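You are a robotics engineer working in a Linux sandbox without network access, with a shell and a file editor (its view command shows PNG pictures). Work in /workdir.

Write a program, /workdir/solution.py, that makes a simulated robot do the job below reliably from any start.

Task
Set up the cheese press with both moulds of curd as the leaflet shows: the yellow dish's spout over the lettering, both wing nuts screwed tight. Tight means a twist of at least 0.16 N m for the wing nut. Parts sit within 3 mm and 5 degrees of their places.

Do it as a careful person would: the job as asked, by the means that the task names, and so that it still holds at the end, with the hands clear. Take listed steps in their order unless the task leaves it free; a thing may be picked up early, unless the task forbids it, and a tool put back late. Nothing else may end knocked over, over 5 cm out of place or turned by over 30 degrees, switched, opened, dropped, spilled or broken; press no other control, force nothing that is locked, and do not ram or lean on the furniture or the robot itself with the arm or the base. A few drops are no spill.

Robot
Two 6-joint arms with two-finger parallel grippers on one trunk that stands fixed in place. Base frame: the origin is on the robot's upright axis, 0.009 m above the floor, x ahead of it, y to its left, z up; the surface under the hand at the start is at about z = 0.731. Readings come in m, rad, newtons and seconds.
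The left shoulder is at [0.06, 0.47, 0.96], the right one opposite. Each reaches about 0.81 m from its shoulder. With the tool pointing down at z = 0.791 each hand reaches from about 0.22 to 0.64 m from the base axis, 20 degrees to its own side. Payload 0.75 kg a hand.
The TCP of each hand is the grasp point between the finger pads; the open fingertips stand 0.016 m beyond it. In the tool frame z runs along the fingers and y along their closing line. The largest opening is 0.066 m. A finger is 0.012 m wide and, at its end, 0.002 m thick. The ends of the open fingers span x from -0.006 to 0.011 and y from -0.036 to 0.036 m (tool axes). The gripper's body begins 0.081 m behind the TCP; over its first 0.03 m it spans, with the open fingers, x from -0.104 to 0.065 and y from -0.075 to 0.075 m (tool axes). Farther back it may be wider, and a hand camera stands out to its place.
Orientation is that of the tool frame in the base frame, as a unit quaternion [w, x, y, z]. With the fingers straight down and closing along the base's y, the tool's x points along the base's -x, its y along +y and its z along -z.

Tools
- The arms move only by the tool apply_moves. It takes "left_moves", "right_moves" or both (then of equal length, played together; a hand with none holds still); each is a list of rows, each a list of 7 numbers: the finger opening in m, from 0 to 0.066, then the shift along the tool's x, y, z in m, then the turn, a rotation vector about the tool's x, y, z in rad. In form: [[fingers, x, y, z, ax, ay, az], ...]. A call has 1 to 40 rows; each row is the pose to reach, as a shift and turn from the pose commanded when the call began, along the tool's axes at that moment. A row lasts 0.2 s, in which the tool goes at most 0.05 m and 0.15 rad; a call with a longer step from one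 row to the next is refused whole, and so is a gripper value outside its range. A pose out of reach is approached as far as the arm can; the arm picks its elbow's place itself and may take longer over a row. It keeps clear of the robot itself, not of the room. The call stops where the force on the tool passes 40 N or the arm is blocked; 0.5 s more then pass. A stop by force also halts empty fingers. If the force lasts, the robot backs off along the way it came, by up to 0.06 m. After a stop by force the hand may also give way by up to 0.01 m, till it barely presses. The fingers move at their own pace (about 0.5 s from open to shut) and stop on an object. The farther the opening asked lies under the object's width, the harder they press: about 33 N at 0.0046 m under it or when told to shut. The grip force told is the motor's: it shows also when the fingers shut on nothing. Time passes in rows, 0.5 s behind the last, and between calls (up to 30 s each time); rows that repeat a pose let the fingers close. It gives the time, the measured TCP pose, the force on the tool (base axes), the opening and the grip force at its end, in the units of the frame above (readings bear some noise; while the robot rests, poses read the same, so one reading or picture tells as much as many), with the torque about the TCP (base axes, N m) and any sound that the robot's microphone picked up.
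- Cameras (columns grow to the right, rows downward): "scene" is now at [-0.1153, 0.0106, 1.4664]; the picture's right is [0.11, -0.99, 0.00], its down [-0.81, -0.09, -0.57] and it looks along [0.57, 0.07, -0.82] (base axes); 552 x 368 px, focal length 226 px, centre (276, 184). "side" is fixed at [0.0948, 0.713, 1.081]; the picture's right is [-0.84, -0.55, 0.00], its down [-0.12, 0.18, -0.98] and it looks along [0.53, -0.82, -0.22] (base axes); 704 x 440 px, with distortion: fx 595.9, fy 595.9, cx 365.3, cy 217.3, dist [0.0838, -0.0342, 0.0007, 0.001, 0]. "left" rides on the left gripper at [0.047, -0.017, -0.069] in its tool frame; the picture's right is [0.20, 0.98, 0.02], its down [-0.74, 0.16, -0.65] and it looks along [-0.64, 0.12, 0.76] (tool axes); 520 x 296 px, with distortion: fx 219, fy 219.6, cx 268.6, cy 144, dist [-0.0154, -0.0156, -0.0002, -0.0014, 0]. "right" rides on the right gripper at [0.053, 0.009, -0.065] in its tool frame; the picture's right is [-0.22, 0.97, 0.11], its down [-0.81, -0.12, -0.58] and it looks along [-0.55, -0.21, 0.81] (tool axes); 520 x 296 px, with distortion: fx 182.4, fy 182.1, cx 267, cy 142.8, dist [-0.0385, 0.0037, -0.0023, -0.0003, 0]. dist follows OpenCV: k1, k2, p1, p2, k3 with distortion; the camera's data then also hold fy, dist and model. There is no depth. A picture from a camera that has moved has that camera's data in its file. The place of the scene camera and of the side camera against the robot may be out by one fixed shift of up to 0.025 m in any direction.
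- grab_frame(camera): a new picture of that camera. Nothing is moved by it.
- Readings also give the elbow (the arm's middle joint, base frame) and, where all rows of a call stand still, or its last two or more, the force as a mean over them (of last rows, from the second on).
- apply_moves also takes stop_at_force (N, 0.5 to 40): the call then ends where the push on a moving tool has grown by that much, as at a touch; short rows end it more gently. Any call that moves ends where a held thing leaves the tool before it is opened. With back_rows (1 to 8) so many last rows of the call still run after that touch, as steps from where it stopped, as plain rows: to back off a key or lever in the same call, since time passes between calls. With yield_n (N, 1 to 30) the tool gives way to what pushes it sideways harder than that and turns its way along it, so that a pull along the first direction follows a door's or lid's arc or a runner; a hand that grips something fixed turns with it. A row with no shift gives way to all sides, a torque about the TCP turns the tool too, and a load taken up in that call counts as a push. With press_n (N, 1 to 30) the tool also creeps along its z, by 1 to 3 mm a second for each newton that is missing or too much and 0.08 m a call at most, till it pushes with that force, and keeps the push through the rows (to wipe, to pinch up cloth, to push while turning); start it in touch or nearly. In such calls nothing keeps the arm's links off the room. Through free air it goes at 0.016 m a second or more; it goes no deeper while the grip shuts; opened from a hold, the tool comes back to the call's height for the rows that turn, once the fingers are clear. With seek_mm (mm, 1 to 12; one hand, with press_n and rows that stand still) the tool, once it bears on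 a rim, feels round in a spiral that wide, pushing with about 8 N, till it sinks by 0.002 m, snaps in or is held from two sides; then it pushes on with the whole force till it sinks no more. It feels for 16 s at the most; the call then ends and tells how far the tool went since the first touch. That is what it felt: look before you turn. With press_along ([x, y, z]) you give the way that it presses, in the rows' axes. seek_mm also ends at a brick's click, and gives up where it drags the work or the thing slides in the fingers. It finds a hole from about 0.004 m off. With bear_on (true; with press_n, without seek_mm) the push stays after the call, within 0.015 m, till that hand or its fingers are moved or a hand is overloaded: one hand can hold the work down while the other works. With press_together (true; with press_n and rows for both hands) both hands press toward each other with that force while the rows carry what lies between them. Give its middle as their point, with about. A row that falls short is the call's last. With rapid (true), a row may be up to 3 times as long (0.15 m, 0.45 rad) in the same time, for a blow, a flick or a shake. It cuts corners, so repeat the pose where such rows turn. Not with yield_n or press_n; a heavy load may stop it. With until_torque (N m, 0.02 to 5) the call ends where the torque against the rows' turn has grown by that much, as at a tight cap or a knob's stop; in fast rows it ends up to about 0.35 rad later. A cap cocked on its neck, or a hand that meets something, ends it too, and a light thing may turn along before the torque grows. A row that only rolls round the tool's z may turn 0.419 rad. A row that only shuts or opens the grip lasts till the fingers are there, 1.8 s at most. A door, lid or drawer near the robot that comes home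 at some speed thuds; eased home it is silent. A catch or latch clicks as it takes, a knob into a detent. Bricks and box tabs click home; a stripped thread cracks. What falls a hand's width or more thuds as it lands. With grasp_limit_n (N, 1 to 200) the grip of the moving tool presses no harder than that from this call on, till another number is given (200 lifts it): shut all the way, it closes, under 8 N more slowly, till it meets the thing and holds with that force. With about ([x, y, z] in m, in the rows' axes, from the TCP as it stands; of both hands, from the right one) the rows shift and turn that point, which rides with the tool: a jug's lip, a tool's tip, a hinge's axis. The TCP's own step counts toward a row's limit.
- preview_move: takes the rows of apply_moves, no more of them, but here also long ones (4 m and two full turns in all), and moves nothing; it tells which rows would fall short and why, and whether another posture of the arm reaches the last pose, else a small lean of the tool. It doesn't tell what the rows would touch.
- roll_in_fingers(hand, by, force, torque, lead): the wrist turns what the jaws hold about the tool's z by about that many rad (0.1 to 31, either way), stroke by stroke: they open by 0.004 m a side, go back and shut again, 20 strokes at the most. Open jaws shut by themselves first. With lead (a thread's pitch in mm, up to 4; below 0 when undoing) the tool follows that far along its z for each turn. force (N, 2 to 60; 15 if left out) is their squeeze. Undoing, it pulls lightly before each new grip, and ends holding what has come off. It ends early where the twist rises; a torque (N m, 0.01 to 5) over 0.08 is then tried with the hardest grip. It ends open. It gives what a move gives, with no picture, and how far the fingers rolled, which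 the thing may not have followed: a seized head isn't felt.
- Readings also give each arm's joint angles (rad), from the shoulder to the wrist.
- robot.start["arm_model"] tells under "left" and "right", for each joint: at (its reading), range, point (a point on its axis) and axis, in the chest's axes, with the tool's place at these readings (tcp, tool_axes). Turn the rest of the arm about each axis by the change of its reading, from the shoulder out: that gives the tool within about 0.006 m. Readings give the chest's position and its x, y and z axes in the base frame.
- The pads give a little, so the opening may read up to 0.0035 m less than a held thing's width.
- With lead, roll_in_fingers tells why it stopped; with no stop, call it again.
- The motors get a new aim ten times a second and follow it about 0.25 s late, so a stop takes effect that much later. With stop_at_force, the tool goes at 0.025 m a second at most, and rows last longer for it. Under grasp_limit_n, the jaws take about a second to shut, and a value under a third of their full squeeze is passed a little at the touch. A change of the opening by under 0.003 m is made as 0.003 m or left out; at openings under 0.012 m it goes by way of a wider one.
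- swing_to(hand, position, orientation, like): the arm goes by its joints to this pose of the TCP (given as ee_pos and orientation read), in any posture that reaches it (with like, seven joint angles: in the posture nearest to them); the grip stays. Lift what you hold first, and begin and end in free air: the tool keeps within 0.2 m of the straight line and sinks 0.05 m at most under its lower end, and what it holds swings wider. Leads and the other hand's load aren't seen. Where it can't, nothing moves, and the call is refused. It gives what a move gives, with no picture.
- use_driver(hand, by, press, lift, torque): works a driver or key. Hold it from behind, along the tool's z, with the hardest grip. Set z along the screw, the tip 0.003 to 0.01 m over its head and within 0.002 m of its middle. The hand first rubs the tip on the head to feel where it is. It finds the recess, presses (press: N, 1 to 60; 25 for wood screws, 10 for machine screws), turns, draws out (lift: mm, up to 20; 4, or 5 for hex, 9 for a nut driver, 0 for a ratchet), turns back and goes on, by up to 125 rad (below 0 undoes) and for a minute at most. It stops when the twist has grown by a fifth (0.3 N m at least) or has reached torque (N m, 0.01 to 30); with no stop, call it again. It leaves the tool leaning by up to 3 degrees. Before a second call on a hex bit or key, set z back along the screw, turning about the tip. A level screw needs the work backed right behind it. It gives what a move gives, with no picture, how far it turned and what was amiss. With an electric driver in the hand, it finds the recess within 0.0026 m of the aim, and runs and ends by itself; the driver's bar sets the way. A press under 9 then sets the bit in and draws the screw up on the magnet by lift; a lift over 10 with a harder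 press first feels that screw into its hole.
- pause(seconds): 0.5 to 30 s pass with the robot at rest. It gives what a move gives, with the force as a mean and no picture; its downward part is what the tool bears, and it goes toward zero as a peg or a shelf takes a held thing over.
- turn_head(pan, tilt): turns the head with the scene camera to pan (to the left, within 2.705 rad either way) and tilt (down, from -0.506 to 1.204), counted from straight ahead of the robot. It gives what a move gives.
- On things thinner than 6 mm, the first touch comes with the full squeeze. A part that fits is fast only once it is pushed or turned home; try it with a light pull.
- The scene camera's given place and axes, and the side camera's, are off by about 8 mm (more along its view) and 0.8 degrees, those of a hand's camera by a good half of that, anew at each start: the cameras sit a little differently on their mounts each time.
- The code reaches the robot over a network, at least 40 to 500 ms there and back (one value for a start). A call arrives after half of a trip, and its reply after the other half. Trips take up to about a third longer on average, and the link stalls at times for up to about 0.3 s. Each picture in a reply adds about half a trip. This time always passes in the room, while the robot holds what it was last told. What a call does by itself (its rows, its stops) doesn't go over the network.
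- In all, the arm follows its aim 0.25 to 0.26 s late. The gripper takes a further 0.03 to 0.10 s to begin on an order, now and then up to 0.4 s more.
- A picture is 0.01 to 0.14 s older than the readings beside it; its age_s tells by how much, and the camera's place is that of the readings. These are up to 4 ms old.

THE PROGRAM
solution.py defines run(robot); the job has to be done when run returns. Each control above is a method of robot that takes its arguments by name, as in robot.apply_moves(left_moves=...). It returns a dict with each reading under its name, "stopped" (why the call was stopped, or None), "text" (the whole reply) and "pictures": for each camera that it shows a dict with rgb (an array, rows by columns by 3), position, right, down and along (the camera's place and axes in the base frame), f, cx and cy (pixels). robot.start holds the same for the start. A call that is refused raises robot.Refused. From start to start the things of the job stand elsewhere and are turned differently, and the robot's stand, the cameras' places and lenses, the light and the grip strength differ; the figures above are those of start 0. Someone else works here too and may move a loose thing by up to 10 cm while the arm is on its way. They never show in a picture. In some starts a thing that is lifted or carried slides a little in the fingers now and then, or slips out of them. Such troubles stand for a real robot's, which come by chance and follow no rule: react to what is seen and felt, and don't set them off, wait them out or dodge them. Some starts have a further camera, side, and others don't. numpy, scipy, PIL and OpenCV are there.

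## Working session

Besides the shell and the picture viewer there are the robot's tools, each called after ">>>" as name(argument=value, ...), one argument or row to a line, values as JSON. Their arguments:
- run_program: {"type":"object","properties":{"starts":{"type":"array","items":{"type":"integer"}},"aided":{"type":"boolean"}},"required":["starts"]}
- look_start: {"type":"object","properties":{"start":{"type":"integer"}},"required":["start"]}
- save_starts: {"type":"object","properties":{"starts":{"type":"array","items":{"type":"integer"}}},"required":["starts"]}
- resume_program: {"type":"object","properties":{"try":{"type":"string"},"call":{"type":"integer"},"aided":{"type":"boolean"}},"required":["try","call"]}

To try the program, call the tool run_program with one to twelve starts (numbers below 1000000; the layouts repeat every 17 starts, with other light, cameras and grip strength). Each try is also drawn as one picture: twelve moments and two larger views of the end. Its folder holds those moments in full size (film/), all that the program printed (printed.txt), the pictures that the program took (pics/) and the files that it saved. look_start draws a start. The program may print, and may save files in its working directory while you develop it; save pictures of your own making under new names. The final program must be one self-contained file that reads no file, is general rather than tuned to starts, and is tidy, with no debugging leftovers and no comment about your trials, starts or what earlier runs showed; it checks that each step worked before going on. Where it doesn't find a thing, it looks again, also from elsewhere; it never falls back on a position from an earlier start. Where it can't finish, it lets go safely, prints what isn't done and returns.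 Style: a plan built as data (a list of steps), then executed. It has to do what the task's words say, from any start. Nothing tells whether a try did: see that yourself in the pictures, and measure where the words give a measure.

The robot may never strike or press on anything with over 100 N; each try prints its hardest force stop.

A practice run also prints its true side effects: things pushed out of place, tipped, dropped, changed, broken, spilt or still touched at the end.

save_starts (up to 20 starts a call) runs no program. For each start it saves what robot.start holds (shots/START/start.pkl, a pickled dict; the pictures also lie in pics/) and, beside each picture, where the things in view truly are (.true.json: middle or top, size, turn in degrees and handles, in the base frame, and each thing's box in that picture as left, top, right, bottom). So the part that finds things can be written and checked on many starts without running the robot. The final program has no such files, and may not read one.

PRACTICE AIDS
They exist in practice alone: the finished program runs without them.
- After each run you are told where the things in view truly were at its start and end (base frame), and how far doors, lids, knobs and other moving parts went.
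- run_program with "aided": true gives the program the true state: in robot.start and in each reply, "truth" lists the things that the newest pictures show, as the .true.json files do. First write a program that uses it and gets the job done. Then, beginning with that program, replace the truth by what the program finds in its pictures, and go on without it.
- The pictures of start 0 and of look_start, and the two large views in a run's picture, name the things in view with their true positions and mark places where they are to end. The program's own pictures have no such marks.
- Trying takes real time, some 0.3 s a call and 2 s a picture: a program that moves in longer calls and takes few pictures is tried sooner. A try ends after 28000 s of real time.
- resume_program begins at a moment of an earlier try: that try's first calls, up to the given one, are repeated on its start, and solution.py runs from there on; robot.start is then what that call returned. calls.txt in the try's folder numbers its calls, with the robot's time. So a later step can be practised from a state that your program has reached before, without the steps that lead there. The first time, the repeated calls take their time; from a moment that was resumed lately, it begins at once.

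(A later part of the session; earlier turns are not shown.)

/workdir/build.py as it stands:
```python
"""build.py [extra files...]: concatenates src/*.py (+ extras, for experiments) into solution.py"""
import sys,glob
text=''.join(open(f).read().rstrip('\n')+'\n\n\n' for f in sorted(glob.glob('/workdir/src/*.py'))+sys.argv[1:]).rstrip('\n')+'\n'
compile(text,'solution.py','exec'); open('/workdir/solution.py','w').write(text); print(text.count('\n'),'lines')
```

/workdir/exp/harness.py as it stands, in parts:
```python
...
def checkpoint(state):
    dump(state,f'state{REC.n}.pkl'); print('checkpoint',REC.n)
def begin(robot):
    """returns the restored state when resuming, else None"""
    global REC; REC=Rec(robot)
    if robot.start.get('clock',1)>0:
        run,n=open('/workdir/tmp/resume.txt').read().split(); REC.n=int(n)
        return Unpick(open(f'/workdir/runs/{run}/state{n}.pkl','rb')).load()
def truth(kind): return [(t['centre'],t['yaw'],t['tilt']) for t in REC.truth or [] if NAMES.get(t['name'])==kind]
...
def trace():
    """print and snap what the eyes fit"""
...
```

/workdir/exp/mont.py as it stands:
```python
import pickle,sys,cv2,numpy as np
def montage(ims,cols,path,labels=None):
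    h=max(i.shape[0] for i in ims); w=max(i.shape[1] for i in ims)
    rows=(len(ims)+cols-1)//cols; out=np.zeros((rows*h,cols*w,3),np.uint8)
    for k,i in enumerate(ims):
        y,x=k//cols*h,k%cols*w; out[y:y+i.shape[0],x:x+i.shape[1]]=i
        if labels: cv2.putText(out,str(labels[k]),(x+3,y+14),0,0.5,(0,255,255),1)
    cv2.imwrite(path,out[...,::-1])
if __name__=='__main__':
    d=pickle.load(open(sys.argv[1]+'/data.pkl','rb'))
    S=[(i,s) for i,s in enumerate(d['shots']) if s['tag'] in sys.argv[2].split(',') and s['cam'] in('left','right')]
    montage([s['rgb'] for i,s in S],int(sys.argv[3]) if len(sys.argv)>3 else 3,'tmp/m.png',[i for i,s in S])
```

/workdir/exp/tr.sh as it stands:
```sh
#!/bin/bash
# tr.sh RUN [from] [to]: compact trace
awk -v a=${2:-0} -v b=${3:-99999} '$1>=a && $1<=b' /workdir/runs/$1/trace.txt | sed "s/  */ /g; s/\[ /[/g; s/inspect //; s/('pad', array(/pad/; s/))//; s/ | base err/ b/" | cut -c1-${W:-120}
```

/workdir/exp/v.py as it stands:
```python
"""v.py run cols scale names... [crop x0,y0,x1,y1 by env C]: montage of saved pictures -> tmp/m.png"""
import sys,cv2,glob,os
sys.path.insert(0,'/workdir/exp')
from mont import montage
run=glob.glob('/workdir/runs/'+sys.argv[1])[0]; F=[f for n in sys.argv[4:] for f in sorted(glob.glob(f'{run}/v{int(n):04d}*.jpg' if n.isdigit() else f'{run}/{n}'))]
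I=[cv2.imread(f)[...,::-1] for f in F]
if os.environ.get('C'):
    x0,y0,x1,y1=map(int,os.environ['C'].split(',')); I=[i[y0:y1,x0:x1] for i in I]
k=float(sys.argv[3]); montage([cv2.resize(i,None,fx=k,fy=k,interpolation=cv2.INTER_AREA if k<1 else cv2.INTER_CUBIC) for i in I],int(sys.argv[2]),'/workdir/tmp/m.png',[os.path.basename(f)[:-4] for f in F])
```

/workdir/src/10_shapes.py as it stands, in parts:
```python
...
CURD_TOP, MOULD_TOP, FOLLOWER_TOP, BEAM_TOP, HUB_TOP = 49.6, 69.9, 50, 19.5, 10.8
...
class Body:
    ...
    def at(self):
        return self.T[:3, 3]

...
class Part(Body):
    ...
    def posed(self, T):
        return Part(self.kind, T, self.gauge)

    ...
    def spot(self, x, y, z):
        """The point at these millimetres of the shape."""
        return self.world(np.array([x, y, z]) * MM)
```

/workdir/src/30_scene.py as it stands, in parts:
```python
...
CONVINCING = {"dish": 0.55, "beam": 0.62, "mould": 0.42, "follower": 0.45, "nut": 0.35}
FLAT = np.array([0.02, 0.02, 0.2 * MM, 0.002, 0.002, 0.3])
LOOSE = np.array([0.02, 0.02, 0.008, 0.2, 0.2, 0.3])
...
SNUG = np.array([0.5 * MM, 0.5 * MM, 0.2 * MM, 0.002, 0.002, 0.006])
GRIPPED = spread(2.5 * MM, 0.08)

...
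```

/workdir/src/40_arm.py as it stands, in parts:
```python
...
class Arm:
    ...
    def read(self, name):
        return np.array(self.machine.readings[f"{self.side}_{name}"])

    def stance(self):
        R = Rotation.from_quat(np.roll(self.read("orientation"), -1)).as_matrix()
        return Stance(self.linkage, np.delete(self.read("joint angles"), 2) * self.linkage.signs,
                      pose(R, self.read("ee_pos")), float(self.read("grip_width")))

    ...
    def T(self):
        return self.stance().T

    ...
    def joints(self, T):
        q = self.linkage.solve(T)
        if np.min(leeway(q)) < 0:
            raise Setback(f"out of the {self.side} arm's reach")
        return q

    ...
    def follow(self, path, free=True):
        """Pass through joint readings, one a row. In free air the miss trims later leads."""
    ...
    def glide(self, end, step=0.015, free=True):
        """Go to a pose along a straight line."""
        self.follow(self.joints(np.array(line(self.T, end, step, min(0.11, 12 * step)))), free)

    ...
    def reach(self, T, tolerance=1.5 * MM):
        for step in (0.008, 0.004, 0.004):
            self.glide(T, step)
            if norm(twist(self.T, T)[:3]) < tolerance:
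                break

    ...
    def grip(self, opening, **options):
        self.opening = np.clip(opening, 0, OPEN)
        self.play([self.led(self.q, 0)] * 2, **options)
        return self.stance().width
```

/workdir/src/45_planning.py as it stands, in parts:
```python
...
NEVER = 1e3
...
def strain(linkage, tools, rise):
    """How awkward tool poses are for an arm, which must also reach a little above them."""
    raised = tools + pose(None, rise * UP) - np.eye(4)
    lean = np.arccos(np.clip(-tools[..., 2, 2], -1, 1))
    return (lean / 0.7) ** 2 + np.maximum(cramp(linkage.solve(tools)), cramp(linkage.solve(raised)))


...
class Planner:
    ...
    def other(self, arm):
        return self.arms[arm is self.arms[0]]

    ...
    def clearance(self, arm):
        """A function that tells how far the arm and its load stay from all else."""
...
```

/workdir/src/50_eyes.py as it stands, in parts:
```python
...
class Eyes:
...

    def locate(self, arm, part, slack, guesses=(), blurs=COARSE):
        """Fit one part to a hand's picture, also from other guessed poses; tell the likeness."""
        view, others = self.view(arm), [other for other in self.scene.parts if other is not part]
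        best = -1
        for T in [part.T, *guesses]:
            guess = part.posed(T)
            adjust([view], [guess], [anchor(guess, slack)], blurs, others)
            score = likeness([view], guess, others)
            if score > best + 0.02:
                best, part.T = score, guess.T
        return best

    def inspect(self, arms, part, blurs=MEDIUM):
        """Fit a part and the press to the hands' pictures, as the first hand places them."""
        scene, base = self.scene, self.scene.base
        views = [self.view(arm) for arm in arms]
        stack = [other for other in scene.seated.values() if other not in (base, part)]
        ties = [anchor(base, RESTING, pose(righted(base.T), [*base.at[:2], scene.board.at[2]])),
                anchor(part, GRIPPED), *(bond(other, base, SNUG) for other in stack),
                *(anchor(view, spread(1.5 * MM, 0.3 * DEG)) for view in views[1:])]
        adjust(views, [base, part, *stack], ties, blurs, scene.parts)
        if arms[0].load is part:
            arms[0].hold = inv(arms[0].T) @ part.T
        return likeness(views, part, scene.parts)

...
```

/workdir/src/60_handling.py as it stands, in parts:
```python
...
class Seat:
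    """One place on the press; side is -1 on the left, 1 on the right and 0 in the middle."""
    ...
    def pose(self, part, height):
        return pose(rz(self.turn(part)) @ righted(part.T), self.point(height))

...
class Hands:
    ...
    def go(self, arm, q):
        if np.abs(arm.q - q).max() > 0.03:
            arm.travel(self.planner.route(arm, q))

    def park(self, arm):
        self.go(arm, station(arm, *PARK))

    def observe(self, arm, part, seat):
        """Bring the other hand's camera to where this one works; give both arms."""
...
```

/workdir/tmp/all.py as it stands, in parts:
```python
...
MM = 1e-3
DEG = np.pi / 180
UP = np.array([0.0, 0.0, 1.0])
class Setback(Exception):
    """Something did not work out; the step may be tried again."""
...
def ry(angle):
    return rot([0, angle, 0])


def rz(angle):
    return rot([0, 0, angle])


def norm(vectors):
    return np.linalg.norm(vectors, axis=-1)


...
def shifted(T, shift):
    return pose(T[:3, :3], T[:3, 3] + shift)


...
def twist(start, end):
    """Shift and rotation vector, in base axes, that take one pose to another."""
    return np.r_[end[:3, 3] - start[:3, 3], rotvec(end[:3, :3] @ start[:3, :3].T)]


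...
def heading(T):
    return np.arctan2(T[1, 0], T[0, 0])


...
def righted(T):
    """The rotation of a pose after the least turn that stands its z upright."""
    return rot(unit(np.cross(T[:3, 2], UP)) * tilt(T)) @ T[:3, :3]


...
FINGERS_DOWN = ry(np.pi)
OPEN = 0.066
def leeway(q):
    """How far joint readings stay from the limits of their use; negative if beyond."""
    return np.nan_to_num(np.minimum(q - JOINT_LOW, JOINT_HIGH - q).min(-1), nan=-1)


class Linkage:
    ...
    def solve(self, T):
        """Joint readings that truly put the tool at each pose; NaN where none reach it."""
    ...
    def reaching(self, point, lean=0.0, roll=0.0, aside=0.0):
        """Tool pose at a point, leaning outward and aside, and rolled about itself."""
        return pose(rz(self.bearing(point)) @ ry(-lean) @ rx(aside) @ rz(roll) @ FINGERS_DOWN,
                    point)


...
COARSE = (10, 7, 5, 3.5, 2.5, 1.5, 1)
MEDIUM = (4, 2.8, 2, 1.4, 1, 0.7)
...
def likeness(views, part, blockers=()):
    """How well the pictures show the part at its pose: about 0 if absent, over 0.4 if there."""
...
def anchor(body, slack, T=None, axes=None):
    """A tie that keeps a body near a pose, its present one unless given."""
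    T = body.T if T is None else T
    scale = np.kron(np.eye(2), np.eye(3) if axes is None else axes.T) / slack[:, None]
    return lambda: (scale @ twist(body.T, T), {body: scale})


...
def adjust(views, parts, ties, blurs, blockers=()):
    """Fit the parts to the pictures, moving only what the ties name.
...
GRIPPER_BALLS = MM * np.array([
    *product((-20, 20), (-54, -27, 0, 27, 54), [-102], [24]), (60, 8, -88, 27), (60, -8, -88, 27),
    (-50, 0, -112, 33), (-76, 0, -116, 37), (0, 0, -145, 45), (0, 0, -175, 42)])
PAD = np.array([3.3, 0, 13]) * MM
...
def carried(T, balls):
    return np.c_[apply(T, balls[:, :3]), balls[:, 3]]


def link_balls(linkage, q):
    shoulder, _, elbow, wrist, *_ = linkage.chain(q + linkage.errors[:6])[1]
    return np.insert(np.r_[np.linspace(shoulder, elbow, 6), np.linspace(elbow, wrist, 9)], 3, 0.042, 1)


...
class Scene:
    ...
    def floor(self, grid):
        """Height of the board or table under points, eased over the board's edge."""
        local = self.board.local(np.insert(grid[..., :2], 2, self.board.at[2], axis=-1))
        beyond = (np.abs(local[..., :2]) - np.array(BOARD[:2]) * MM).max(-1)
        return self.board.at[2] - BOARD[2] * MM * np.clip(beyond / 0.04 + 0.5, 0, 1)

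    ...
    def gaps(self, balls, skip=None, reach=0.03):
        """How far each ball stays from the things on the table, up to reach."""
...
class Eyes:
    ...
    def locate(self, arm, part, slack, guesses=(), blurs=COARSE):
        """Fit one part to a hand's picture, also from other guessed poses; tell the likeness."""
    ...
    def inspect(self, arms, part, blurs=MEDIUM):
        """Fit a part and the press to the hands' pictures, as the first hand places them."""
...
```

View /workdir/tmp/m1.png

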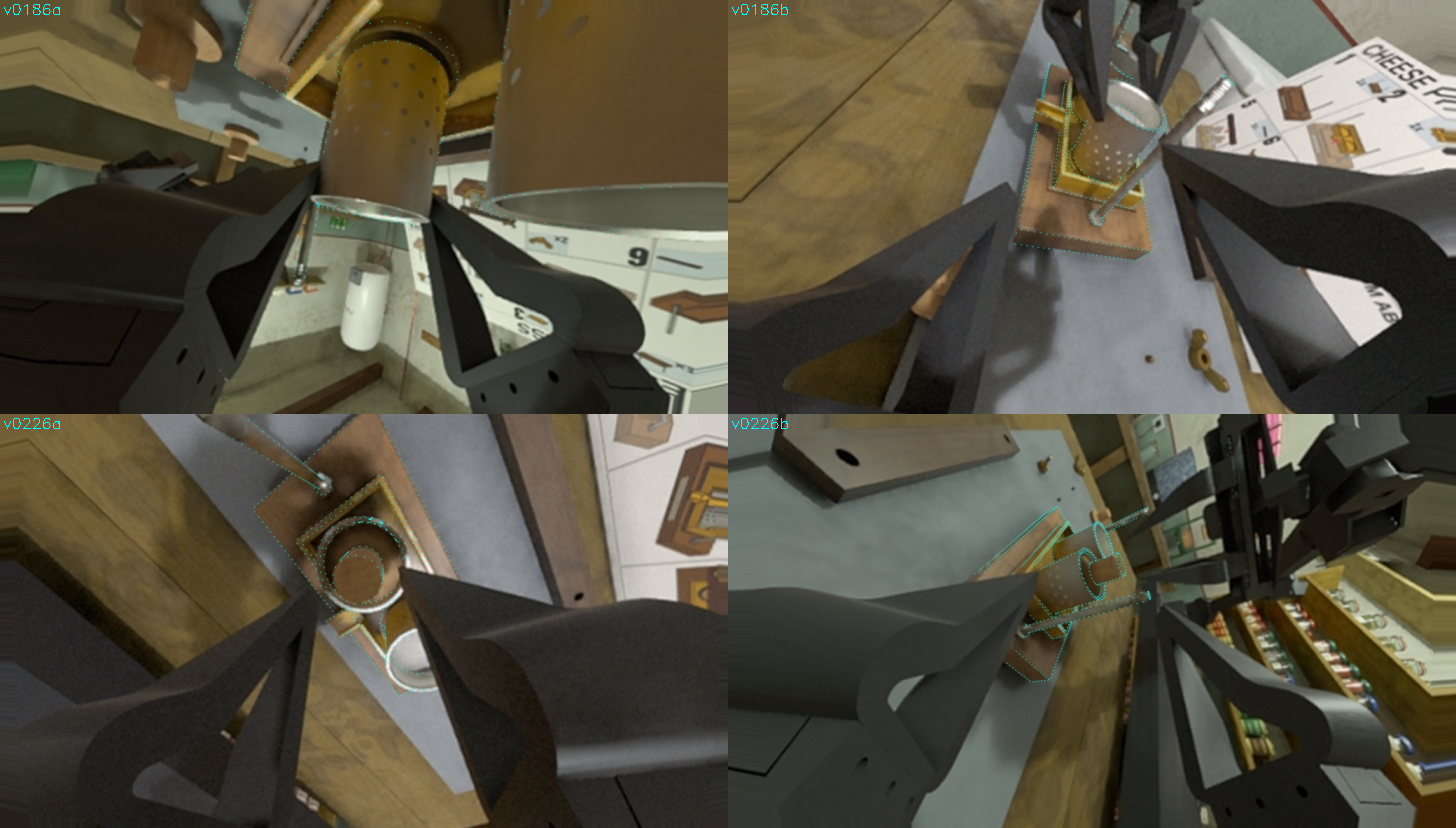

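```bash
cd /workdir && cat > exp/e9.py <<'EOF'
KNUCKLE=np.array([3.3,0,10])*MM
def crank_path(nut,R,turns,r=19,z=18):
    a=-np.pi/2-np.linspace(0,2*np.pi*turns+np.pi/2-0.35,int(16*turns)+5)
    pts=[nut.at+rz(heading(nut.T)+b)@(r*MM,0,(z+1.25*min(0,b+np.pi)/2/np.pi)*MM) for b in a]
    return np.array([pose(R,p-R@KNUCKLE) for p in pts])
def crank_plan(H,nut):
    best=(NEVER,)
    for arm,lean,roll in product(H.arms,range(0,60,5),range(-135,136,45)):
        R=arm.linkage.reaching(nut.at,lean*DEG,roll*DEG)[:3,:3]
        tools=crank_path(nut,R,1)
        c=strain(arm.linkage,tools,0.025).max()+abs(roll)/200
        if c<best[0]: best=c,arm,R,lean,roll
    note(REC.n,'crank',best[0],best[1].side,best[3:])
    return best[1:3]
def run(robot):
    H=begin(robot); trace(); sc=H.scene
    for side in (-1,1):
        nut=sc.seated['nut',side]; seat=Seat(sc,'nut',side)
        arm,R=crank_plan(H,nut)
        H.park(H.planner.other(arm)); arm.opening=0
        H.go(arm,arm.joints(shifted(crank_path(nut,R,1)[0],0.025*UP)))
        W=H.observe(arm,nut,seat)
        for k in range(8):
            H.eyes.inspect(W,nut)
            gap=(nut.at[2]-sc.seated['beam',0].spot(0,0,BEAM_TOP)[2])/MM
            note(REC.n,'gap %.2f'%gap,truth('nut'),truth('beam'),truth('base'))
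            turns=min(2,(gap-1.2)/1.25)
            if turns<0.4: break
            path=crank_path(nut,R,turns)
            arm.glide(shifted(path[0],0.02*UP),0.008); arm.glide(path[0],0.006)
            arm.follow(arm.joints(path),False)
            arm.glide(shifted(path[-2],0.02*UP),0.006)
        checkpoint(H)
EOF
python build.py exp/harness.py exp/e9.py && echo "018_start0 355" > tmp/resume.txt
```

```text
1749 lines
```

>>> resume_program(
  try="018_start0",
  call=355,
  aided=true,
)

```text
start 0: the program ran to its end; ended at 908 s after 104 calls; force stops 0; side effects: none; picture: runs/019_start0/film.png
truly, at the start (base frame, m): whey dish middle [0.437, 0.109, 0.752], turned -144.0 degrees; filled curd mould middle [0.558, -0.497, 0.776], turned -4.0 degrees; wooden follower middle [0.721, 0.275, 0.767], turned 86.0 degrees; filled curd mould middle [0.621, 0.184, 0.776], turned 15.0 degrees; wooden follower middle [0.47, -0.366, 0.767], turned -145.0 degrees; press beam middle [0.696, -0.257, 0.752], turned 104.0 degrees; wing nut middle [0.58, -0.372, 0.754], turned 117.0 degrees; wing nut middle [0.632, -0.436, 0.754], turned -148.0 degrees; cheese press base middle [0.559, -0.155, 0.827], turned -90.0 degrees; press parts board middle [0.598, -0.156, 0.741], turned -90.0 degrees
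truly, at the end (base frame, m): whey dish middle [0.55, -0.158, 0.788], turned -86.0 degrees; filled curd mould middle [0.568, -0.197, 0.815], turned 23.0 degrees; wooden follower middle [0.563, -0.117, 0.854], turned 36.0 degrees; filled curd mould middle [0.562, -0.117, 0.815], turned -83.0 degrees; wooden follower middle [0.568, -0.196, 0.854], turned 100.0 degrees; press beam middle [0.565, -0.157, 0.887], turned 94.0 degrees; wing nut middle [0.556, -0.054, 0.913], turned 18.0 degrees; wing nut middle [0.573, -0.262, 0.91], turned 15.0 degrees; cheese press base middle [0.565, -0.158, 0.827], turned -86.0 degrees; press parts board middle [0.598, -0.156, 0.741], turned -90.0 degrees; leaflet middle [0.87, -0.21, 0.864], turned -88.0 degrees
checkpoint 407
checkpoint 459
```

```bash
cd /workdir && W=220 exp/tr.sh 019_start0; grep -c . runs/019_start0/log.txt; grep -v None runs/019_start0/log.txt | head; cat runs/019_start0/printed.txt | tail -3; ls runs/019_start0 | head -50 | tr '\n' ' '
```

```text
355 crank 0.7220671444613912 right (30, 0)
361 nut 0.68 [-109.6 -0.4 169.2] -30.3 err [-5.5 -8.5 0.5] tilt 1.2/0 b [-7.4 -10.1 0.2]
361 gap 9.45 [([0.559, -0.051, 0.918], 60.0, 0), ([0.558, -0.26, 0.918], -120.0, 0)] [([0.56, -0.155, 0.887], 90.0, 0)] [([0.559, -0.155, 0.827], -90.0, 0)]
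367 nut 0.29 [-109.4 0.2 168.3] -32.6 err [-4.3 -7.6 -0.3] tilt 3.5/0 b [-6.9 -8.9 -0.9]
367 gap 8.73 [([0.559, -0.051, 0.917], -170.0, 0), ([0.558, -0.26, 0.918], -120.0, 0)] [([0.559, -0.155, 0.887], 90.0, 0)] [([0.559, -0.155, 0.827], -90.0, 0)]
373 nut 0.29 [-109.5 0. 167.5] -33.7 err [-4.4 -7.3 -1.1] tilt 3.2/0 b [-6.9 -8.8 -0.9]
373 gap 8.07 [([0.559, -0.051, 0.917], 12.0, 0), ([0.558, -0.26, 0.918], -120.0, 0)] [([0.559, -0.155, 0.887], 90.0, 0)] [([0.559, -0.155, 0.827], -90.0, 0)]
379 nut 0.27 [-109.5 0. 166.8] -32.7 err [-4.6 -7.6 -1. ] tilt 3.6/0 b [-7.2 -9. -1.2]
379 gap 7.40 [([0.559, -0.051, 0.916], -175.0, 0), ([0.558, -0.26, 0.918], -120.0, 0)] [([0.559, -0.155, 0.887], 90.0, 0)] [([0.559, -0.155, 0.827], -90.0, 0)]
385 nut 0.28 [-109.8 0.2 166.3] -33.5 err [-3.9 -7.4 -0.4] tilt 4.4/0 b [-6.5 -9. -1.2]
385 gap 6.97 [([0.559, -0.051, 0.915], 21.0, 0), ([0.558, -0.26, 0.918], -120.0, 0)] [([0.559, -0.155, 0.887], 90.0, 0)] [([0.559, -0.155, 0.827], -90.0, 0)]
391 nut 0.24 [-109.5 0. 165.6] -34.1 err [-4.1 -7.3 -0.8] tilt 4.6/0 b [-6.9 -8.8 -0.9]
391 gap 6.29 [([0.559, -0.051, 0.915], -162.0, 0), ([0.558, -0.26, 0.918], -120.0, 0)] [([0.559, -0.155, 0.887], 90.0, 0)] [([0.559, -0.155, 0.827], -90.0, 0)]
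397 nut 0.27 [-109.3 0. 164.9] -34.6 err [-4. -7.2 -0.3] tilt 5.7/0 b [-6. -8.5 -0.8]
397 gap 5.72 [([0.559, -0.051, 0.914], 18.0, 0), ([0.558, -0.26, 0.918], -120.0, 0)] [([0.559, -0.155, 0.887], 90.0, 0)] [([0.558, -0.155, 0.827], -90.0, 0)]
403 nut 0.26 [-107.7 -0.5 163.4] -32.5 err [-3.6 -8. -0.8] tilt 6.3/0 b [-5.9 -8.2 -0.6]
403 gap 4.25 [([0.555, -0.05, 0.913], 170.0, 0), ([0.558, -0.259, 0.918], -119.0, 0)] [([0.557, -0.154, 0.887], 91.0, 0)] [([0.556, -0.154, 0.827], -89.0, 0)]
407 crank 0.015541705091158554 right (5, 0)
413 nut 0.69 [108. -0.4 169.7] -29.9 err [-8.7 -8. 0.4] tilt 1.2/0 b [-6.3 -8.8 -0.1]
413 gap 9.74 [([0.555, -0.05, 0.913], 14.0, 0), ([0.558, -0.259, 0.918], -119.0, 0)] [([0.557, -0.154, 0.887], 91.0, 0)] [([0.556, -0.154, 0.827], -89.0, 0)]
419 nut 0.7 [108.1 -0.6 168.4] -38.9 err [-8.3 -8. 1.1] tilt 0.7/0 b [-6.8 -7.6 -0.1]
419 gap 8.48 [([0.555, -0.05, 0.913], 14.0, 0), ([0.557, -0.259, 0.916], -128.0, 0)] [([0.557, -0.154, 0.887], 91.0, 0)] [([0.556, -0.155, 0.827], -89.0, 0)]
425 nut 0.7 [107.9 -0.5 167.3] -42.3 err [-8.4 -8.1 1.1] tilt 1.4/0 b [-6.8 -7.9 -0.2]
425 gap 7.59 [([0.555, -0.05, 0.913], 14.0, 0), ([0.557, -0.259, 0.915], -132.0, 0)] [([0.557, -0.154, 0.887], 91.0, 0)] [([0.556, -0.155, 0.827], -89.0, 0)]
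431 nut 0.06 [104.5 -12.3 167.1] -44.9 err [-19.6 -6.4 0.6] tilt 5.1/0 b [-7.1 -8.8 -0.5]
431 gap 7.57 [([0.556, -0.053, 0.913], 18.0, 0), ([0.572, -0.261, 0.915], 50.0, 0)] [([0.565, -0.157, 0.887], 95.0, 0)] [([0.564, -0.157, 0.827], -85.0, 0)]
437 nut 0.07 [107.6 -13.4 165.3] -50.0 err [-18.6 -8. 0.8] tilt 10.3/0 b [-6.7 -7.7 -0.6]
437 gap 6.02 [([0.556, -0.054, 0.913], 18.0, 0), ([0.572, -0.262, 0.913], 32.0, 0)] [([0.565, -0.157, 0.887], 94.0, 0)] [([0.564, -0.158, 0.827], -86.0, 0)]
443 nut 0.15 [109. -9.5 161.6] -46.5 err [-15.5 -8.8 -1.8] tilt 8.4/0 b [-6.7 -7.8 -0.7]
443 gap 2.56 [([0.556, -0.054, 0.913], 18.0, 0), ([0.572, -0.262, 0.912], 36.0, 0)] [([0.565, -0.157, 0.887], 94.0, 0)] [([0.564, -0.158, 0.827], -86.0, 0)]
449 nut 0.26 [109.9 -7.3 164.3] -44.7 err [-13. -9.6 1. ] tilt 10.4/0 b [-6.7 -7.6 -0.2]
449 gap 4.93 [([0.556, -0.054, 0.913], 18.0, 0), ([0.572, -0.262, 0.912], -158.0, 0)] [([0.565, -0.157, 0.887], 94.0, 0)] [([0.564, -0.158, 0.827], -86.0, 0)]
455 nut 0.4 [108.3 -2.7 163.6] -43.5 err [-9.3 -9.4 2.4] tilt 7.0/0 b [-6.6 -8. -0.4]
455 gap 4.37 [([0.556, -0.054, 0.913], 18.0, 0), ([0.572, -0.262, 0.91], -158.0, 0)] [([0.565, -0.157, 0.887], 94.0, 0)] [([0.564, -0.158, 0.827], -86.0, 0)]
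70
checkpoint 407
checkpoint 459
calls.txt film film.png log.txt pics printed.txt solution.py state407.pkl state459.pkl tape.pkl trace.txt v0361a.jpg v0361b.jpg v0367a.jpg v0367b.jpg v0373a.jpg v0373b.jpg v0379a.jpg v0379b.jpg v0385a.jpg v0385b.jpg v0391a.jpg v0391b.jpg v0397a.jpg v0397b.jpg v0403a.jpg v0403b.jpg v0413a.jpg v0413b.jpg v0419a.jpg v0419b.jpg v0425a.jpg v0425b.jpg v0431a.jpg v0431b.jpg v0437a.jpg v0437b.jpg v0443a.jpg v0443b.jpg v0449a.jpg v0449b.jpg v0455a.jpg v0455b.jpg 
```

```bash
cd /workdir && sed -n 3,12p runs/019_start0/log.txt | cut -c1-220; python exp/v.py 019_start0 2 0.7 361 419
```

```text
359 apply_moves left {'left_moves': 29} 673.4 None [0.5286, -0.0086, 0.9139] [-12.0, 8.0, 4.6] [0.01, -0.02, -0.2] 0.0656 0.0 []
362 apply_moves right {'right_moves': 2} 675.2 None [0.5676, -0.0516, 0.9577] [16.1, 14.4, 2.0] [-0.15, 0.1, -0.02] 0.0 26.2 []
363 apply_moves right {'right_moves': 4} 676.7 None [0.5673, -0.0529, 0.9381] [14.5, 12.2, 1.3] [-0.22, 0.11, -0.02] 0.0 25.6 []
364 apply_moves right {'right_moves': 38} 685.0 None [0.5482, -0.062, 0.9386] [13.4, 11.5, -0.2] [-0.09, 0.19, 0.0] 0.0 26.0 []
365 apply_moves right {'right_moves': 5} 686.7 None [0.555, -0.0657, 0.9564] [-12.3, -9.9, -2.1] [0.08, -0.22, -0.01] 0.0 25.9 []
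368 apply_moves right {'right_moves': 4} 688.9 None [0.5692, -0.0537, 0.9583] [-14.4, -11.1, -3.2] [0.09, -0.22, -0.03] 0.0 26.1 []
369 apply_moves right {'right_moves': 5} 690.5 None [0.5686, -0.0533, 0.9383] [1.4, 1.8, 3.2] [-0.07, 0.21, -0.05] 0.0 25.4 []
370 apply_moves right {'right_moves': 38} 698.8 None [0.5477, -0.0603, 0.9372] [14.1, 12.0, 0.2] [-0.09, 0.17, 0.01] 0.0 25.9 []
371 apply_moves right {'right_moves': 5} 700.5 None [0.5543, -0.0618, 0.9571] [-12.4, -10.1, -2.5] [0.08, -0.22, 0.0] 0.0 25.4 []
374 apply_moves right {'right_moves': 4} 702.7 None [0.5686, -0.0534, 0.9577] [-14.2, -11.0, -2.7] [0.23, -0.12, 0.0] 0.0 25.2 []
```

View /workdir/tmp/m.png

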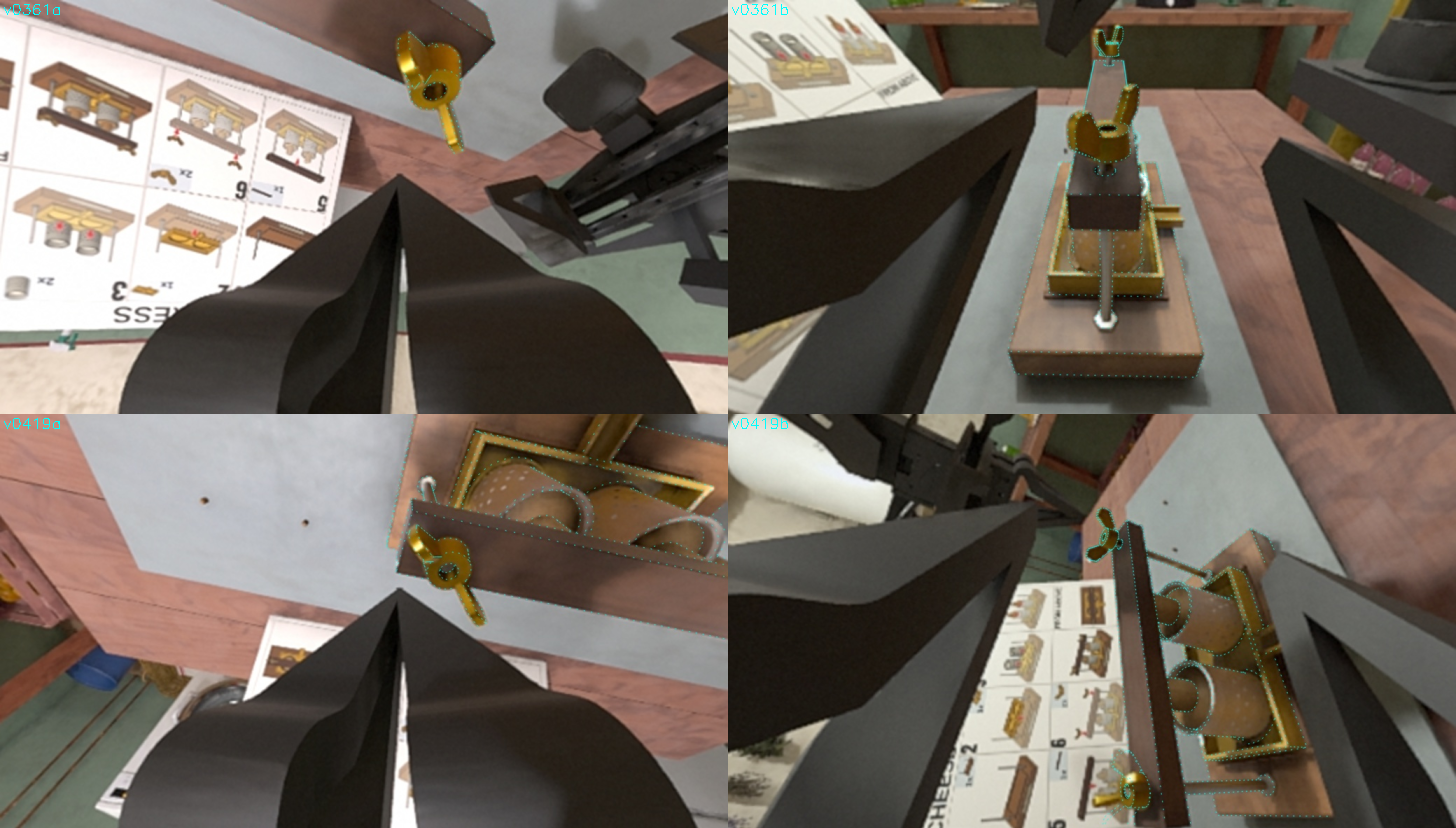

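```bash
cd /workdir && cat > exp/e9.py <<'EOF'
ON_STUD=np.array([0.004,0.004,1.5*MM,0.01,0.01,0.3])
class Spanner:
    STEP=5*DEG
    def __init__(s,arm,nut,lean): s.arm,s.nut,s.lean=arm,nut,lean
    def tool(s,angle,height):
        R=rz(angle)@ry(s.lean)@FINGERS_DOWN
        return pose(R,s.nut.at+height*MM*UP-R@PAD)
    def sweep(s,start,end,height,step):
        return s.arm.joints(np.array([s.tool(a,height) for a in np.linspace(start,end,int(abs(end-start)/step)+2)[1:]]))
def spanner(H,nut):
    best=(-1,)
    for arm in H.arms:
        arm.opening=OPEN; gap=H.planner.clearance(arm)
        for lean in np.arange(-52.5,53,7.5)*DEG:
            s=Spanner(arm,nut,lean); A=np.arange(72)*5*DEG
            q=arm.linkage.solve(np.array([s.tool(a,20) for a in A]))
            ok=[leeway(x)>0.1 and H.scene.gaps(np.r_[carried(s.tool(a,0),GRIPPER_BALLS),link_balls(arm.linkage,x)]).min()>0.012 for a,x in zip(A,q)]
            run=0
            for i in range(144):
                run=run+1 if ok[i%72] else 0
                arc=(run-1)*5
                score=(arc-10)//90+arc/1000-abs(lean)
                if arc>=100 and score>best[0]: best=score,s,(i-run+1)*5*DEG,i*5*DEG
    _,s,s.low,s.high=best; note(REC.n,'spanner',s.arm.side,s.lean/DEG,s.low/DEG,s.high/DEG)
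    return s
def mz(arm): return arm.read('moment')@arm.stance().reading[:3,2]
def take(H,s,W):
    arm,nut=s.arm,s.nut
    H.eyes.locate(arm,nut,ON_STUD,[nut.T@pose(rz(a*DEG)) for a in range(30,180,30)])
    if W: H.eyes.inspect(W,nut)
    k=int(np.floor((s.high-heading(nut.T))/(np.pi/2))); a=heading(nut.T)+k*np.pi/2; h=16 if k%2 else 8
    arm.follow(s.sweep(s.angle,a,16,0.11)); arm.reach(s.tool(a,h)); w=arm.grip(0); s.angle=a; s.h=h
    gap=(nut.at[2]-H.scene.seated['beam',0].spot(0,0,BEAM_TOP)[2])/MM
    t=min(truth('nut'),key=lambda t:norm(t[0]-nut.at)); note(REC.n,'gap %.2f w %.1f'%(gap,w*1e3),t,truth('base'))
    return gap
def back(s):
    s.arm.grip(OPEN); a=s.angle+np.floor((s.high-s.angle)/(np.pi/2))*np.pi/2
    s.arm.follow(s.sweep(s.angle,a,16,0.11 if s.lean else 0.14)); s.angle=a
def turn(s,by,step):
    by=min(by,s.angle-s.low); s.arm.follow(s.sweep(s.angle,s.angle-by,s.h,step),False); s.angle-=by; s.nut.T=shifted(s.nut.T@pose(rz(-by)),-UP*by/2/np.pi*1.25*MM)
    note(REC.n,'turned %.0f mz %.3f'%(by/DEG,mz(s.arm)),s.arm.read('moment')*100,'lag %.1f'%(twist(s.tool(s.angle,s.h),s.arm.T)[5]/DEG),twist(s.tool(s.angle,s.h),s.arm.T)[:3]*1e3)
def run(robot):
    H=begin(robot); trace(); sc=H.scene
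    for side in (-1,1):
        nut=sc.seated['nut',side]; seat=Seat(sc,'nut',side)
        s=spanner(H,nut); arm=s.arm; s.angle=s.high
        H.park(H.planner.other(arm)); H.go(arm,arm.joints(s.tool(s.high,30)))
        W=H.observe(arm,nut,seat)
        H.eyes.inspect(W,nut); H.park(W[1])
        if side<0: note(REC.n,[t for t in REC.truth if 'nut' in t['name']][0])
        for k in range(40):
            gap=take(H,s,[arm]); need=(gap-0.6)/1.25*2*np.pi
            if need<0.5: break
            turn(s,need,0.11); back(s)
        if side<0: back(s); arm.glide(s.tool(s.angle,35))
        checkpoint((H,s))
EOF
python build.py exp/harness.py exp/e9.py && echo "018_start0 355" > tmp/resume.txt
```

```text
1772 lines
```

>>> resume_program(
  try="018_start0",
  call=355,
  aided=true,
)

```text
start 0: the program crashed; ended at 1043 s after 231 calls; force stops 0; side effects: press nut is still touched; picture: runs/020_start0/film.png
truly, at the start (base frame, m): whey dish middle [0.437, 0.109, 0.752], turned -144.0 degrees; filled curd mould middle [0.558, -0.497, 0.776], turned -4.0 degrees; wooden follower middle [0.721, 0.275, 0.767], turned 86.0 degrees; filled curd mould middle [0.621, 0.184, 0.776], turned 15.0 degrees; wooden follower middle [0.47, -0.366, 0.767], turned -145.0 degrees; press beam middle [0.696, -0.257, 0.752], turned 104.0 degrees; wing nut middle [0.58, -0.372, 0.754], turned 117.0 degrees; wing nut middle [0.632, -0.436, 0.754], turned -148.0 degrees; cheese press base middle [0.559, -0.155, 0.827], turned -90.0 degrees; press parts board middle [0.598, -0.156, 0.741], turned -90.0 degrees
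truly, at the end (base frame, m): whey dish middle [0.539, -0.144, 0.788], turned -93.0 degrees; filled curd mould middle [0.551, -0.184, 0.815], turned 16.0 degrees; wooden follower middle [0.556, -0.104, 0.854], turned 28.0 degrees; filled curd mould middle [0.556, -0.104, 0.815], turned -91.0 degrees; wooden follower middle [0.551, -0.184, 0.854], turned 92.0 degrees; press beam middle [0.552, -0.144, 0.887], turned 87.0 degrees; wing nut middle [0.559, -0.041, 0.911], turned 69.0 degrees; wing nut middle [0.547, -0.249, 0.918], turned -123.0 degrees; cheese press base middle [0.553, -0.145, 0.827], turned -93.0 degrees; press parts board middle [0.598, -0.155, 0.741], turned -90.0 degrees; leaflet middle [0.87, -0.21, 0.864], turned -88.0 degrees
Traceback (most recent call last):
  File "solution.py", line 1770, in run
    turn(s,need,0.11); back(s)
    ~~~~^^^^^^^^^^^^^
  File "solution.py", line 1756, in turn
    by=min(by,s.angle-s.low); s.arm.follow(s.sweep(s.angle,s.angle-by,s.h,step),False); s.angle-=by; s.nut.T=shifted(s.nut.T@pose(rz(-by)),-UP*by/2/np.pi*1.25*MM)
                              ~~~~~~~~~~~~^^^^^^^^^^^^^^^^^^^^^^^^^^^^^^^^^^^^^^^^^^^^
  File "solution.py", line 1059, in follow
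    self.play(commands[1:] + commands[-1:])
    ~~~~~~~~~^^^^^^^^^^^^^^^^^^^^^^^^^^^^^^
  File "solution.py", line 1051, in play
    raise Setback(f"the {self.side} arm was stopped: {reply['stopped']}")
<run_path>.Setback: the right arm was stopped: stopped in row 3 (right hand): the held thing left the tool; the commanded pose is now the measured one
```

```bash
cd /workdir && W=400 exp/tr.sh 020_start0 | head -3;  W=130 exp/tr.sh 020_start0 | grep -E "gap|turned" | awk 'NR<=14 || NR>44'; W=130 exp/tr.sh 020_start0 | tail -7
```

```text
355 spanner right -37.5 345.0 455.0
363 nut 0.25 [-108.6 -3.1 169.6] -38.5 err [-5.7 -5. 0.5] tilt 5.0/0 b [-5.4 -5.8 0.1]
365 {'name': 'wing nut', 'centre': [0.559, -0.051, 0.918], 'size': [0.05, 0.02, 0.023], 'yaw': 60.0, 'tilt': 0, 'foot_top_z': [0.906, 0.929]}
372 gap 12.83 w 15.7 ([0.56, -0.051, 0.918], 43.0, 0) [([0.559, -0.155, 0.827], -90.0, 0)]
373 turned 74 mz -0.080 [5. 5. 14.] lag 0.7 [-6.7 6.4 2.6]
380 gap 9.57 w 49.1 ([0.56, -0.051, 0.918], -24.0, 0) [([0.559, -0.155, 0.827], -91.0, 0)]
381 turned 80 mz -0.025 [15. 0. 16.] lag 0.1 [-0.9 1.1 -0.7]
388 gap 10.04 w 16.5 ([0.56, -0.051, 0.917], -103.0, 0) [([0.559, -0.155, 0.827], -90.0, 0)]
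389 turned 90 mz -0.008 [4. 3. 4.] lag 0.6 [-5.7 6.2 4.3]
396 gap 9.07 w 48.9 ([0.562, -0.05, 0.917], 165.0, 0) [([0.56, -0.154, 0.827], -91.0, 0)]
397 turned 92 mz -0.039 [8. -1. 12.] lag 0.3 [-0.6 1.8 0.4]
406 gap 9.55 w 16.5 ([0.562, -0.05, 0.917], 74.0, 0) [([0.56, -0.154, 0.827], -91.0, 0)]
407 turned 88 mz -0.016 [13. -7. 14.] lag 0.6 [-3.1 3.7 0.7]
416 gap 8.81 w 49.1 ([0.56, -0.049, 0.916], -13.0, 0) [([0.559, -0.153, 0.827], -91.0, 0)]
417 turned 95 mz 0.061 [22. 2. 10.] lag 0.2 [-3.5 2.8 -2.4]
426 gap 9.25 w 18.1 ([0.56, -0.049, 0.916], -107.0, 0) [([0.558, -0.153, 0.827], -91.0, 0)]
427 turned 87 mz 0.020 [22. 3. 15.] lag 0.7 [-3.6 4.2 -4.9]
567 gap 4.17 w 16.7 ([0.56, -0.042, 0.911], -107.0, 0) [([0.555, -0.146, 0.827], -93.0, 0)]
568 turned 87 mz 0.015 [18. 2. 13.] lag 0.2 [-2.6 3.7 0.2]
575 gap 3.11 w 48.9 ([0.558, -0.041, 0.911], 166.0, 0) [([0.554, -0.146, 0.827], -92.0, 0)]
576 turned 94 mz -0.037 [10. -10. 15.] lag 0.2 [-0.1 2.6 3.3]
585 gap 3.77 w 1.4 ([0.559, -0.041, 0.911], 76.0, 0) [([0.553, -0.145, 0.827], -93.0, 0)]
571 locate nut 0.79 err [-5.5 -9. 0.8] tilt 0.4/0 w 65.9 
572 nut 0.78 [-107.3 -1. 163. ] 83.1 err [-5.6 -9.2 0.8] tilt 1.1/0 b [-7.3 -8.5 -0.3]
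575 gap 3.11 w 48.9 ([0.558, -0.041, 0.911], 166.0, 0) [([0.554, -0.146, 0.827], -92.0, 0)]
576 turned 94 mz -0.037 [10. -10. 15.] lag 0.2 [-0.1 2.6 3.3]
579 locate nut 0.57 err [-6.5 -11.5 1. ] tilt 0.8/0 w 65.9 
580 nut 0.58 [-104.4 -0.4 163.8] -14.9 err [-6.5 -11.6 1.1] tilt 0.4/0 b [-7.3 -7.2 -0.7]
585 gap 3.77 w 1.4 ([0.559, -0.041, 0.911], 76.0, 0) [([0.553, -0.145, 0.827], -93.0, 0)]
```

```bash
cd /workdir && python - <<'EOF'
import re
p='src/50_eyes.py'; s=open(p).read()
old=s[s.index("    def locate("):s.index("    def inspect(")]
new='''    def locate(self, arm, part, slack, guesses=()):
        """Fit one part to a hand's picture, if need be from other poses; tell the likeness."""
        view, others = self.view(arm), [other for other in self.scene.parts if other is not part]
        jolts = [rz(angle * DEG)[:, 0] * 5 * MM for angle in range(0, 360, 60)]
        best = -1
        for T in [part.T, *guesses, *(shifted(part.T, jolt) for jolt in jolts)]:
            for blurs in (MEDIUM, COARSE) if best < CLEAR else ():
                guess = part.posed(T)
                adjust([view], [guess], [anchor(guess, slack)], blurs, others)
                score = likeness([view], guess, others)
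                if score > best + 0.02:
                    best, part.T = score, guess.T
        return best

'''
open(p,'w').write(s.replace(old,new))
p='src/30_scene.py'; s=open(p).read()
s=s.replace('FLAT = np.array','CLEAR = 0.72    # a likeness that needs no second opinion\nFLAT = np.array',1)
s=s.replace('GRIPPED = spread','ON_STUD = np.array([0.004, 0.004, 1.5 * MM, 0.01, 0.01, 0.3])\nGRIPPED = spread',1)
open(p,'w').write(s)
EOF
cat > src/65_screwing.py <<'EOF'
# ------------------------------------------------------------------- screwing

PITCH = 1.25 * MM
SPARE = 15 * DEG    # by how much the arc that the tool needs exceeds one stroke
# Places of the pads at a nut: millimetres out from the stud and up from the nut's foot.
WING_TIPS, ONE_WING, OVER_WINGS = np.array([(0, 16), (17, 15), (0, 38)])


class Spanner:
    """One arm that turns one nut about its stud, stroke by stroke, with a fixed lean.

    An upright tool makes half turns, holding the wings' tips. One that has to lean to
    reach the stud makes quarter turns, and pinches one wing on every other stroke.
    """

    def __init__(self, hands, nut):
        self.hands, self.eyes, self.scene, self.nut = hands, hands.eyes, hands.scene, nut
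        self.arc, self.errors = np.zeros(1), np.zeros((1, 3))
        cost, self.arm, self.lean, self.stroke, low = min(self.options(), key=lambda way: way[0])
        if cost >= NEVER:
            raise Setback("no arm can turn the nut")
        self.arc = np.linspace(low, low + self.stroke + SPARE, 4)
        self.errors = np.zeros((4, 3))
        self.angle, self.pinch = low, OVER_WINGS

    def options(self):
        angles = np.arange(0, 360, 5) * DEG
        for arm, self.lean in product(self.hands.arms, np.arange(-55, 56, 5) * DEG):
            tools = np.array([self.tool(angle, WING_TIPS - (0, 10)) for angle in angles])
            costs = strain(arm.linkage, tools, 0.035)
            for index in np.flatnonzero(costs < NEVER):
                balls = np.r_[carried(tools[index], GRIPPER_BALLS),
                              link_balls(arm.linkage, arm.linkage.solve(tools[index]))]
                costs[index] += NEVER * (self.scene.gaps(balls).min() < 0.012)
            for stroke, toil in ((np.pi, 0), (np.pi / 2, 3)):
                count = round((stroke + SPARE) / angles[1]) + 1
                worst = np.max([np.roll(costs, -index) for index in range(count)], 0)
                yield worst.min() + toil, arm, self.lean, stroke, angles[worst.argmin()]

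    def error(self, angle):
        """How far the nut seems displaced to the arm at this angle."""
        return np.array([np.interp(angle, self.arc, column) for column in self.errors.T])

    def tool(self, angle, pinch):
        R = rz(angle) @ ry(self.lean) @ FINGERS_DOWN
        pads = rz(angle) @ (np.copysign(pinch[0], self.lean), 0, pinch[1]) * MM
        return pose(R, self.nut.at + self.error(angle) + pads - R @ PAD)

    def sweep(self, angle, pinch, free=True):
        count = int(max(abs(angle - self.angle) / 0.12, norm(pinch - self.pinch) / 6)) + 2
        steps = zip(np.linspace(self.angle, angle, count), np.linspace(self.pinch, pinch, count))
        self.arm.follow(self.arm.joints(np.array([self.tool(*step) for step in steps]))[1:], free)
        self.angle, self.pinch = angle, pinch

    def look(self):
        """Find the nut and its wings; tell how far it stands over the beam."""
        nut, beam = self.nut, self.scene.seated["beam", 0]
        nut.T = pose(righted(nut.T), nut.at + self.error(self.angle))
        guesses = [nut.T @ pose(rz(angle * DEG)) for angle in range(30, 180, 30)]
        if self.eyes.locate(self.arm, nut, ON_STUD, guesses) < 0.4:
            raise Setback("lost sight of the nut")
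        nut.T = shifted(nut.T, -self.error(self.angle))
        return nut.at[2] - beam.spot(0, 0, BEAM_TOP)[2]

    def approach(self):
        """Bring the open fingers around the nut, and learn how it looks along the arc."""
        self.hands.park(self.hands.planner.other(self.arm))
        self.arm.opening = OPEN
        self.hands.go(self.arm, self.arm.joints(self.tool(self.angle, self.pinch)))
        self.look()
        places = []
        for angle in self.arc:
            self.sweep(angle, WING_TIPS)
            self.look()
            places.append(self.nut.at)
        self.errors = places - self.nut.at

    def take(self):
        """Go back as far as the wings allow, and grip them."""
        for _ in range(2):
            strokes = (self.arc[-1] - heading(self.nut.T)) // self.stroke
            across = round(strokes * self.stroke / (np.pi / 2)) % 2
            self.sweep(heading(self.nut.T) + strokes * self.stroke, ONE_WING if across else WING_TIPS)
            if _ == 0:
                gap = self.look()
        self.arm.grip(0)
        return gap

    def turn(self, by):
        by = min(by, self.angle - self.arc[0] - SPARE / 2)
        self.nut.T = self.nut.T @ pose(rz(-by), -UP * PITCH * by / (2 * np.pi))
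        self.sweep(self.angle - by, self.pinch, free=False)
        return by

    def leave(self):
        self.arm.grip(OPEN)
        self.sweep(self.angle, OVER_WINGS)
EOF
cat > exp/e9.py <<'EOF'
def mz(arm): return arm.read('moment')@arm.stance().reading[:3,2]
def tnut(s): t=min(truth('nut'),key=lambda t:norm(t[0]-s.nut.at)); b=truth('base'); return t[:2],b[0][:2] if b else None
def run(robot):
    H=begin(robot); trace(); sc=H.scene
    for side in (-1,1):
        s=Spanner(H,sc.seated['nut',side]); arm=s.arm; note(REC.n,'spanner',arm.side,s.lean/DEG,s.arc/DEG)
        s.approach(); note(REC.n,'spanner',*(s.errors*1e3))
        for k in range(40):
            gap=s.take()/MM; need=(gap-0.6)/1.25*2*np.pi; w=arm.stance().width*1e3; d0=twist(s.tool(s.angle,s.pinch),arm.T)[:3]*1e3
            if need<0.5: break
            by=s.turn(need); d=twist(s.tool(s.angle,s.pinch),arm.T)
            note(REC.n,'gap %.2f w %.1f %.1f by %.0f mz %.2f'%(gap,w,arm.stance().width*1e3,by/DEG,mz(arm)),d0,d[:3]*1e3,*tnut(s)); arm.grip(OPEN)
        if side<0: s.leave()
        checkpoint((H,s))
EOF
python build.py exp/harness.py exp/e9.py && echo "018_start0 355" > tmp/resume.txt
```

```text
1833 lines
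```

>>> resume_program(
  try="018_start0",
  call=355,
  aided=true,
)

```text
start 0: the program crashed; ended at 716 s after 34 calls; force stops 0; side effects: the hand isn't clear of press nut; picture: runs/021_start0/film.png
truly, at the start (base frame, m): whey dish middle [0.437, 0.109, 0.752], turned -144.0 degrees; filled curd mould middle [0.558, -0.497, 0.776], turned -4.0 degrees; wooden follower middle [0.721, 0.275, 0.767], turned 86.0 degrees; filled curd mould middle [0.621, 0.184, 0.776], turned 15.0 degrees; wooden follower middle [0.47, -0.366, 0.767], turned -145.0 degrees; press beam middle [0.696, -0.257, 0.752], turned 104.0 degrees; wing nut middle [0.58, -0.372, 0.754], turned 117.0 degrees; wing nut middle [0.632, -0.436, 0.754], turned -148.0 degrees; cheese press base middle [0.559, -0.155, 0.827], turned -90.0 degrees; press parts board middle [0.598, -0.156, 0.741], turned -90.0 degrees
truly, at the end (base frame, m): whey dish middle [0.544, -0.153, 0.788], turned -91.0 degrees; filled curd mould middle [0.558, -0.194, 0.815], turned 18.0 degrees; wooden follower middle [0.559, -0.113, 0.854], turned 30.0 degrees; filled curd mould middle [0.559, -0.113, 0.815], turned -89.0 degrees; wooden follower middle [0.557, -0.193, 0.854], turned 95.0 degrees; press beam middle [0.557, -0.153, 0.887], turned 89.0 degrees; wing nut middle [0.559, -0.05, 0.917], turned -139.0 degrees; wing nut middle [0.556, -0.259, 0.918], turned -121.0 degrees; cheese press base middle [0.558, -0.154, 0.827], turned -91.0 degrees; press parts board middle [0.598, -0.156, 0.741], turned -90.0 degrees; leaflet middle [0.87, -0.21, 0.864], turned -88.0 degrees
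Traceback (most recent call last):
  File "solution.py", line 1830, in run
    by=s.turn(need); d=twist(s.tool(s.angle,s.pinch),arm.T)
  File "solution.py", line 1745, in turn
    self.sweep(self.angle - by, self.pinch, free=False)
    ~~~~~~~~~~^^^^^^^^^^^^^^^^^^^^^^^^^^^^^^^^^^^^^^^^^
  File "solution.py", line 1705, in sweep
    self.arm.follow(self.arm.joints(np.array([self.tool(*step) for step in steps]))[1:], free)
    ~~~~~~~~~~~~~~~^^^^^^^^^^^^^^^^^^^^^^^^^^^^^^^^^^^^^^^^^^^^^^^^^^^^^^^^^^^^^^^^^^^^^^^^^^^
  File "solution.py", line 1061, in follow
    self.play(commands[1:] + commands[-1:])
    ~~~~~~~~~^^^^^^^^^^^^^^^^^^^^^^^^^^^^^^
  File "solution.py", line 1053, in play
    raise Setback(f"the {self.side} arm was stopped: {reply['stopped']}")
<run_path>.Setback: the right arm was stopped: stopped in row 11 (right hand): the held thing left the tool; the commanded pose is now the measured one
```

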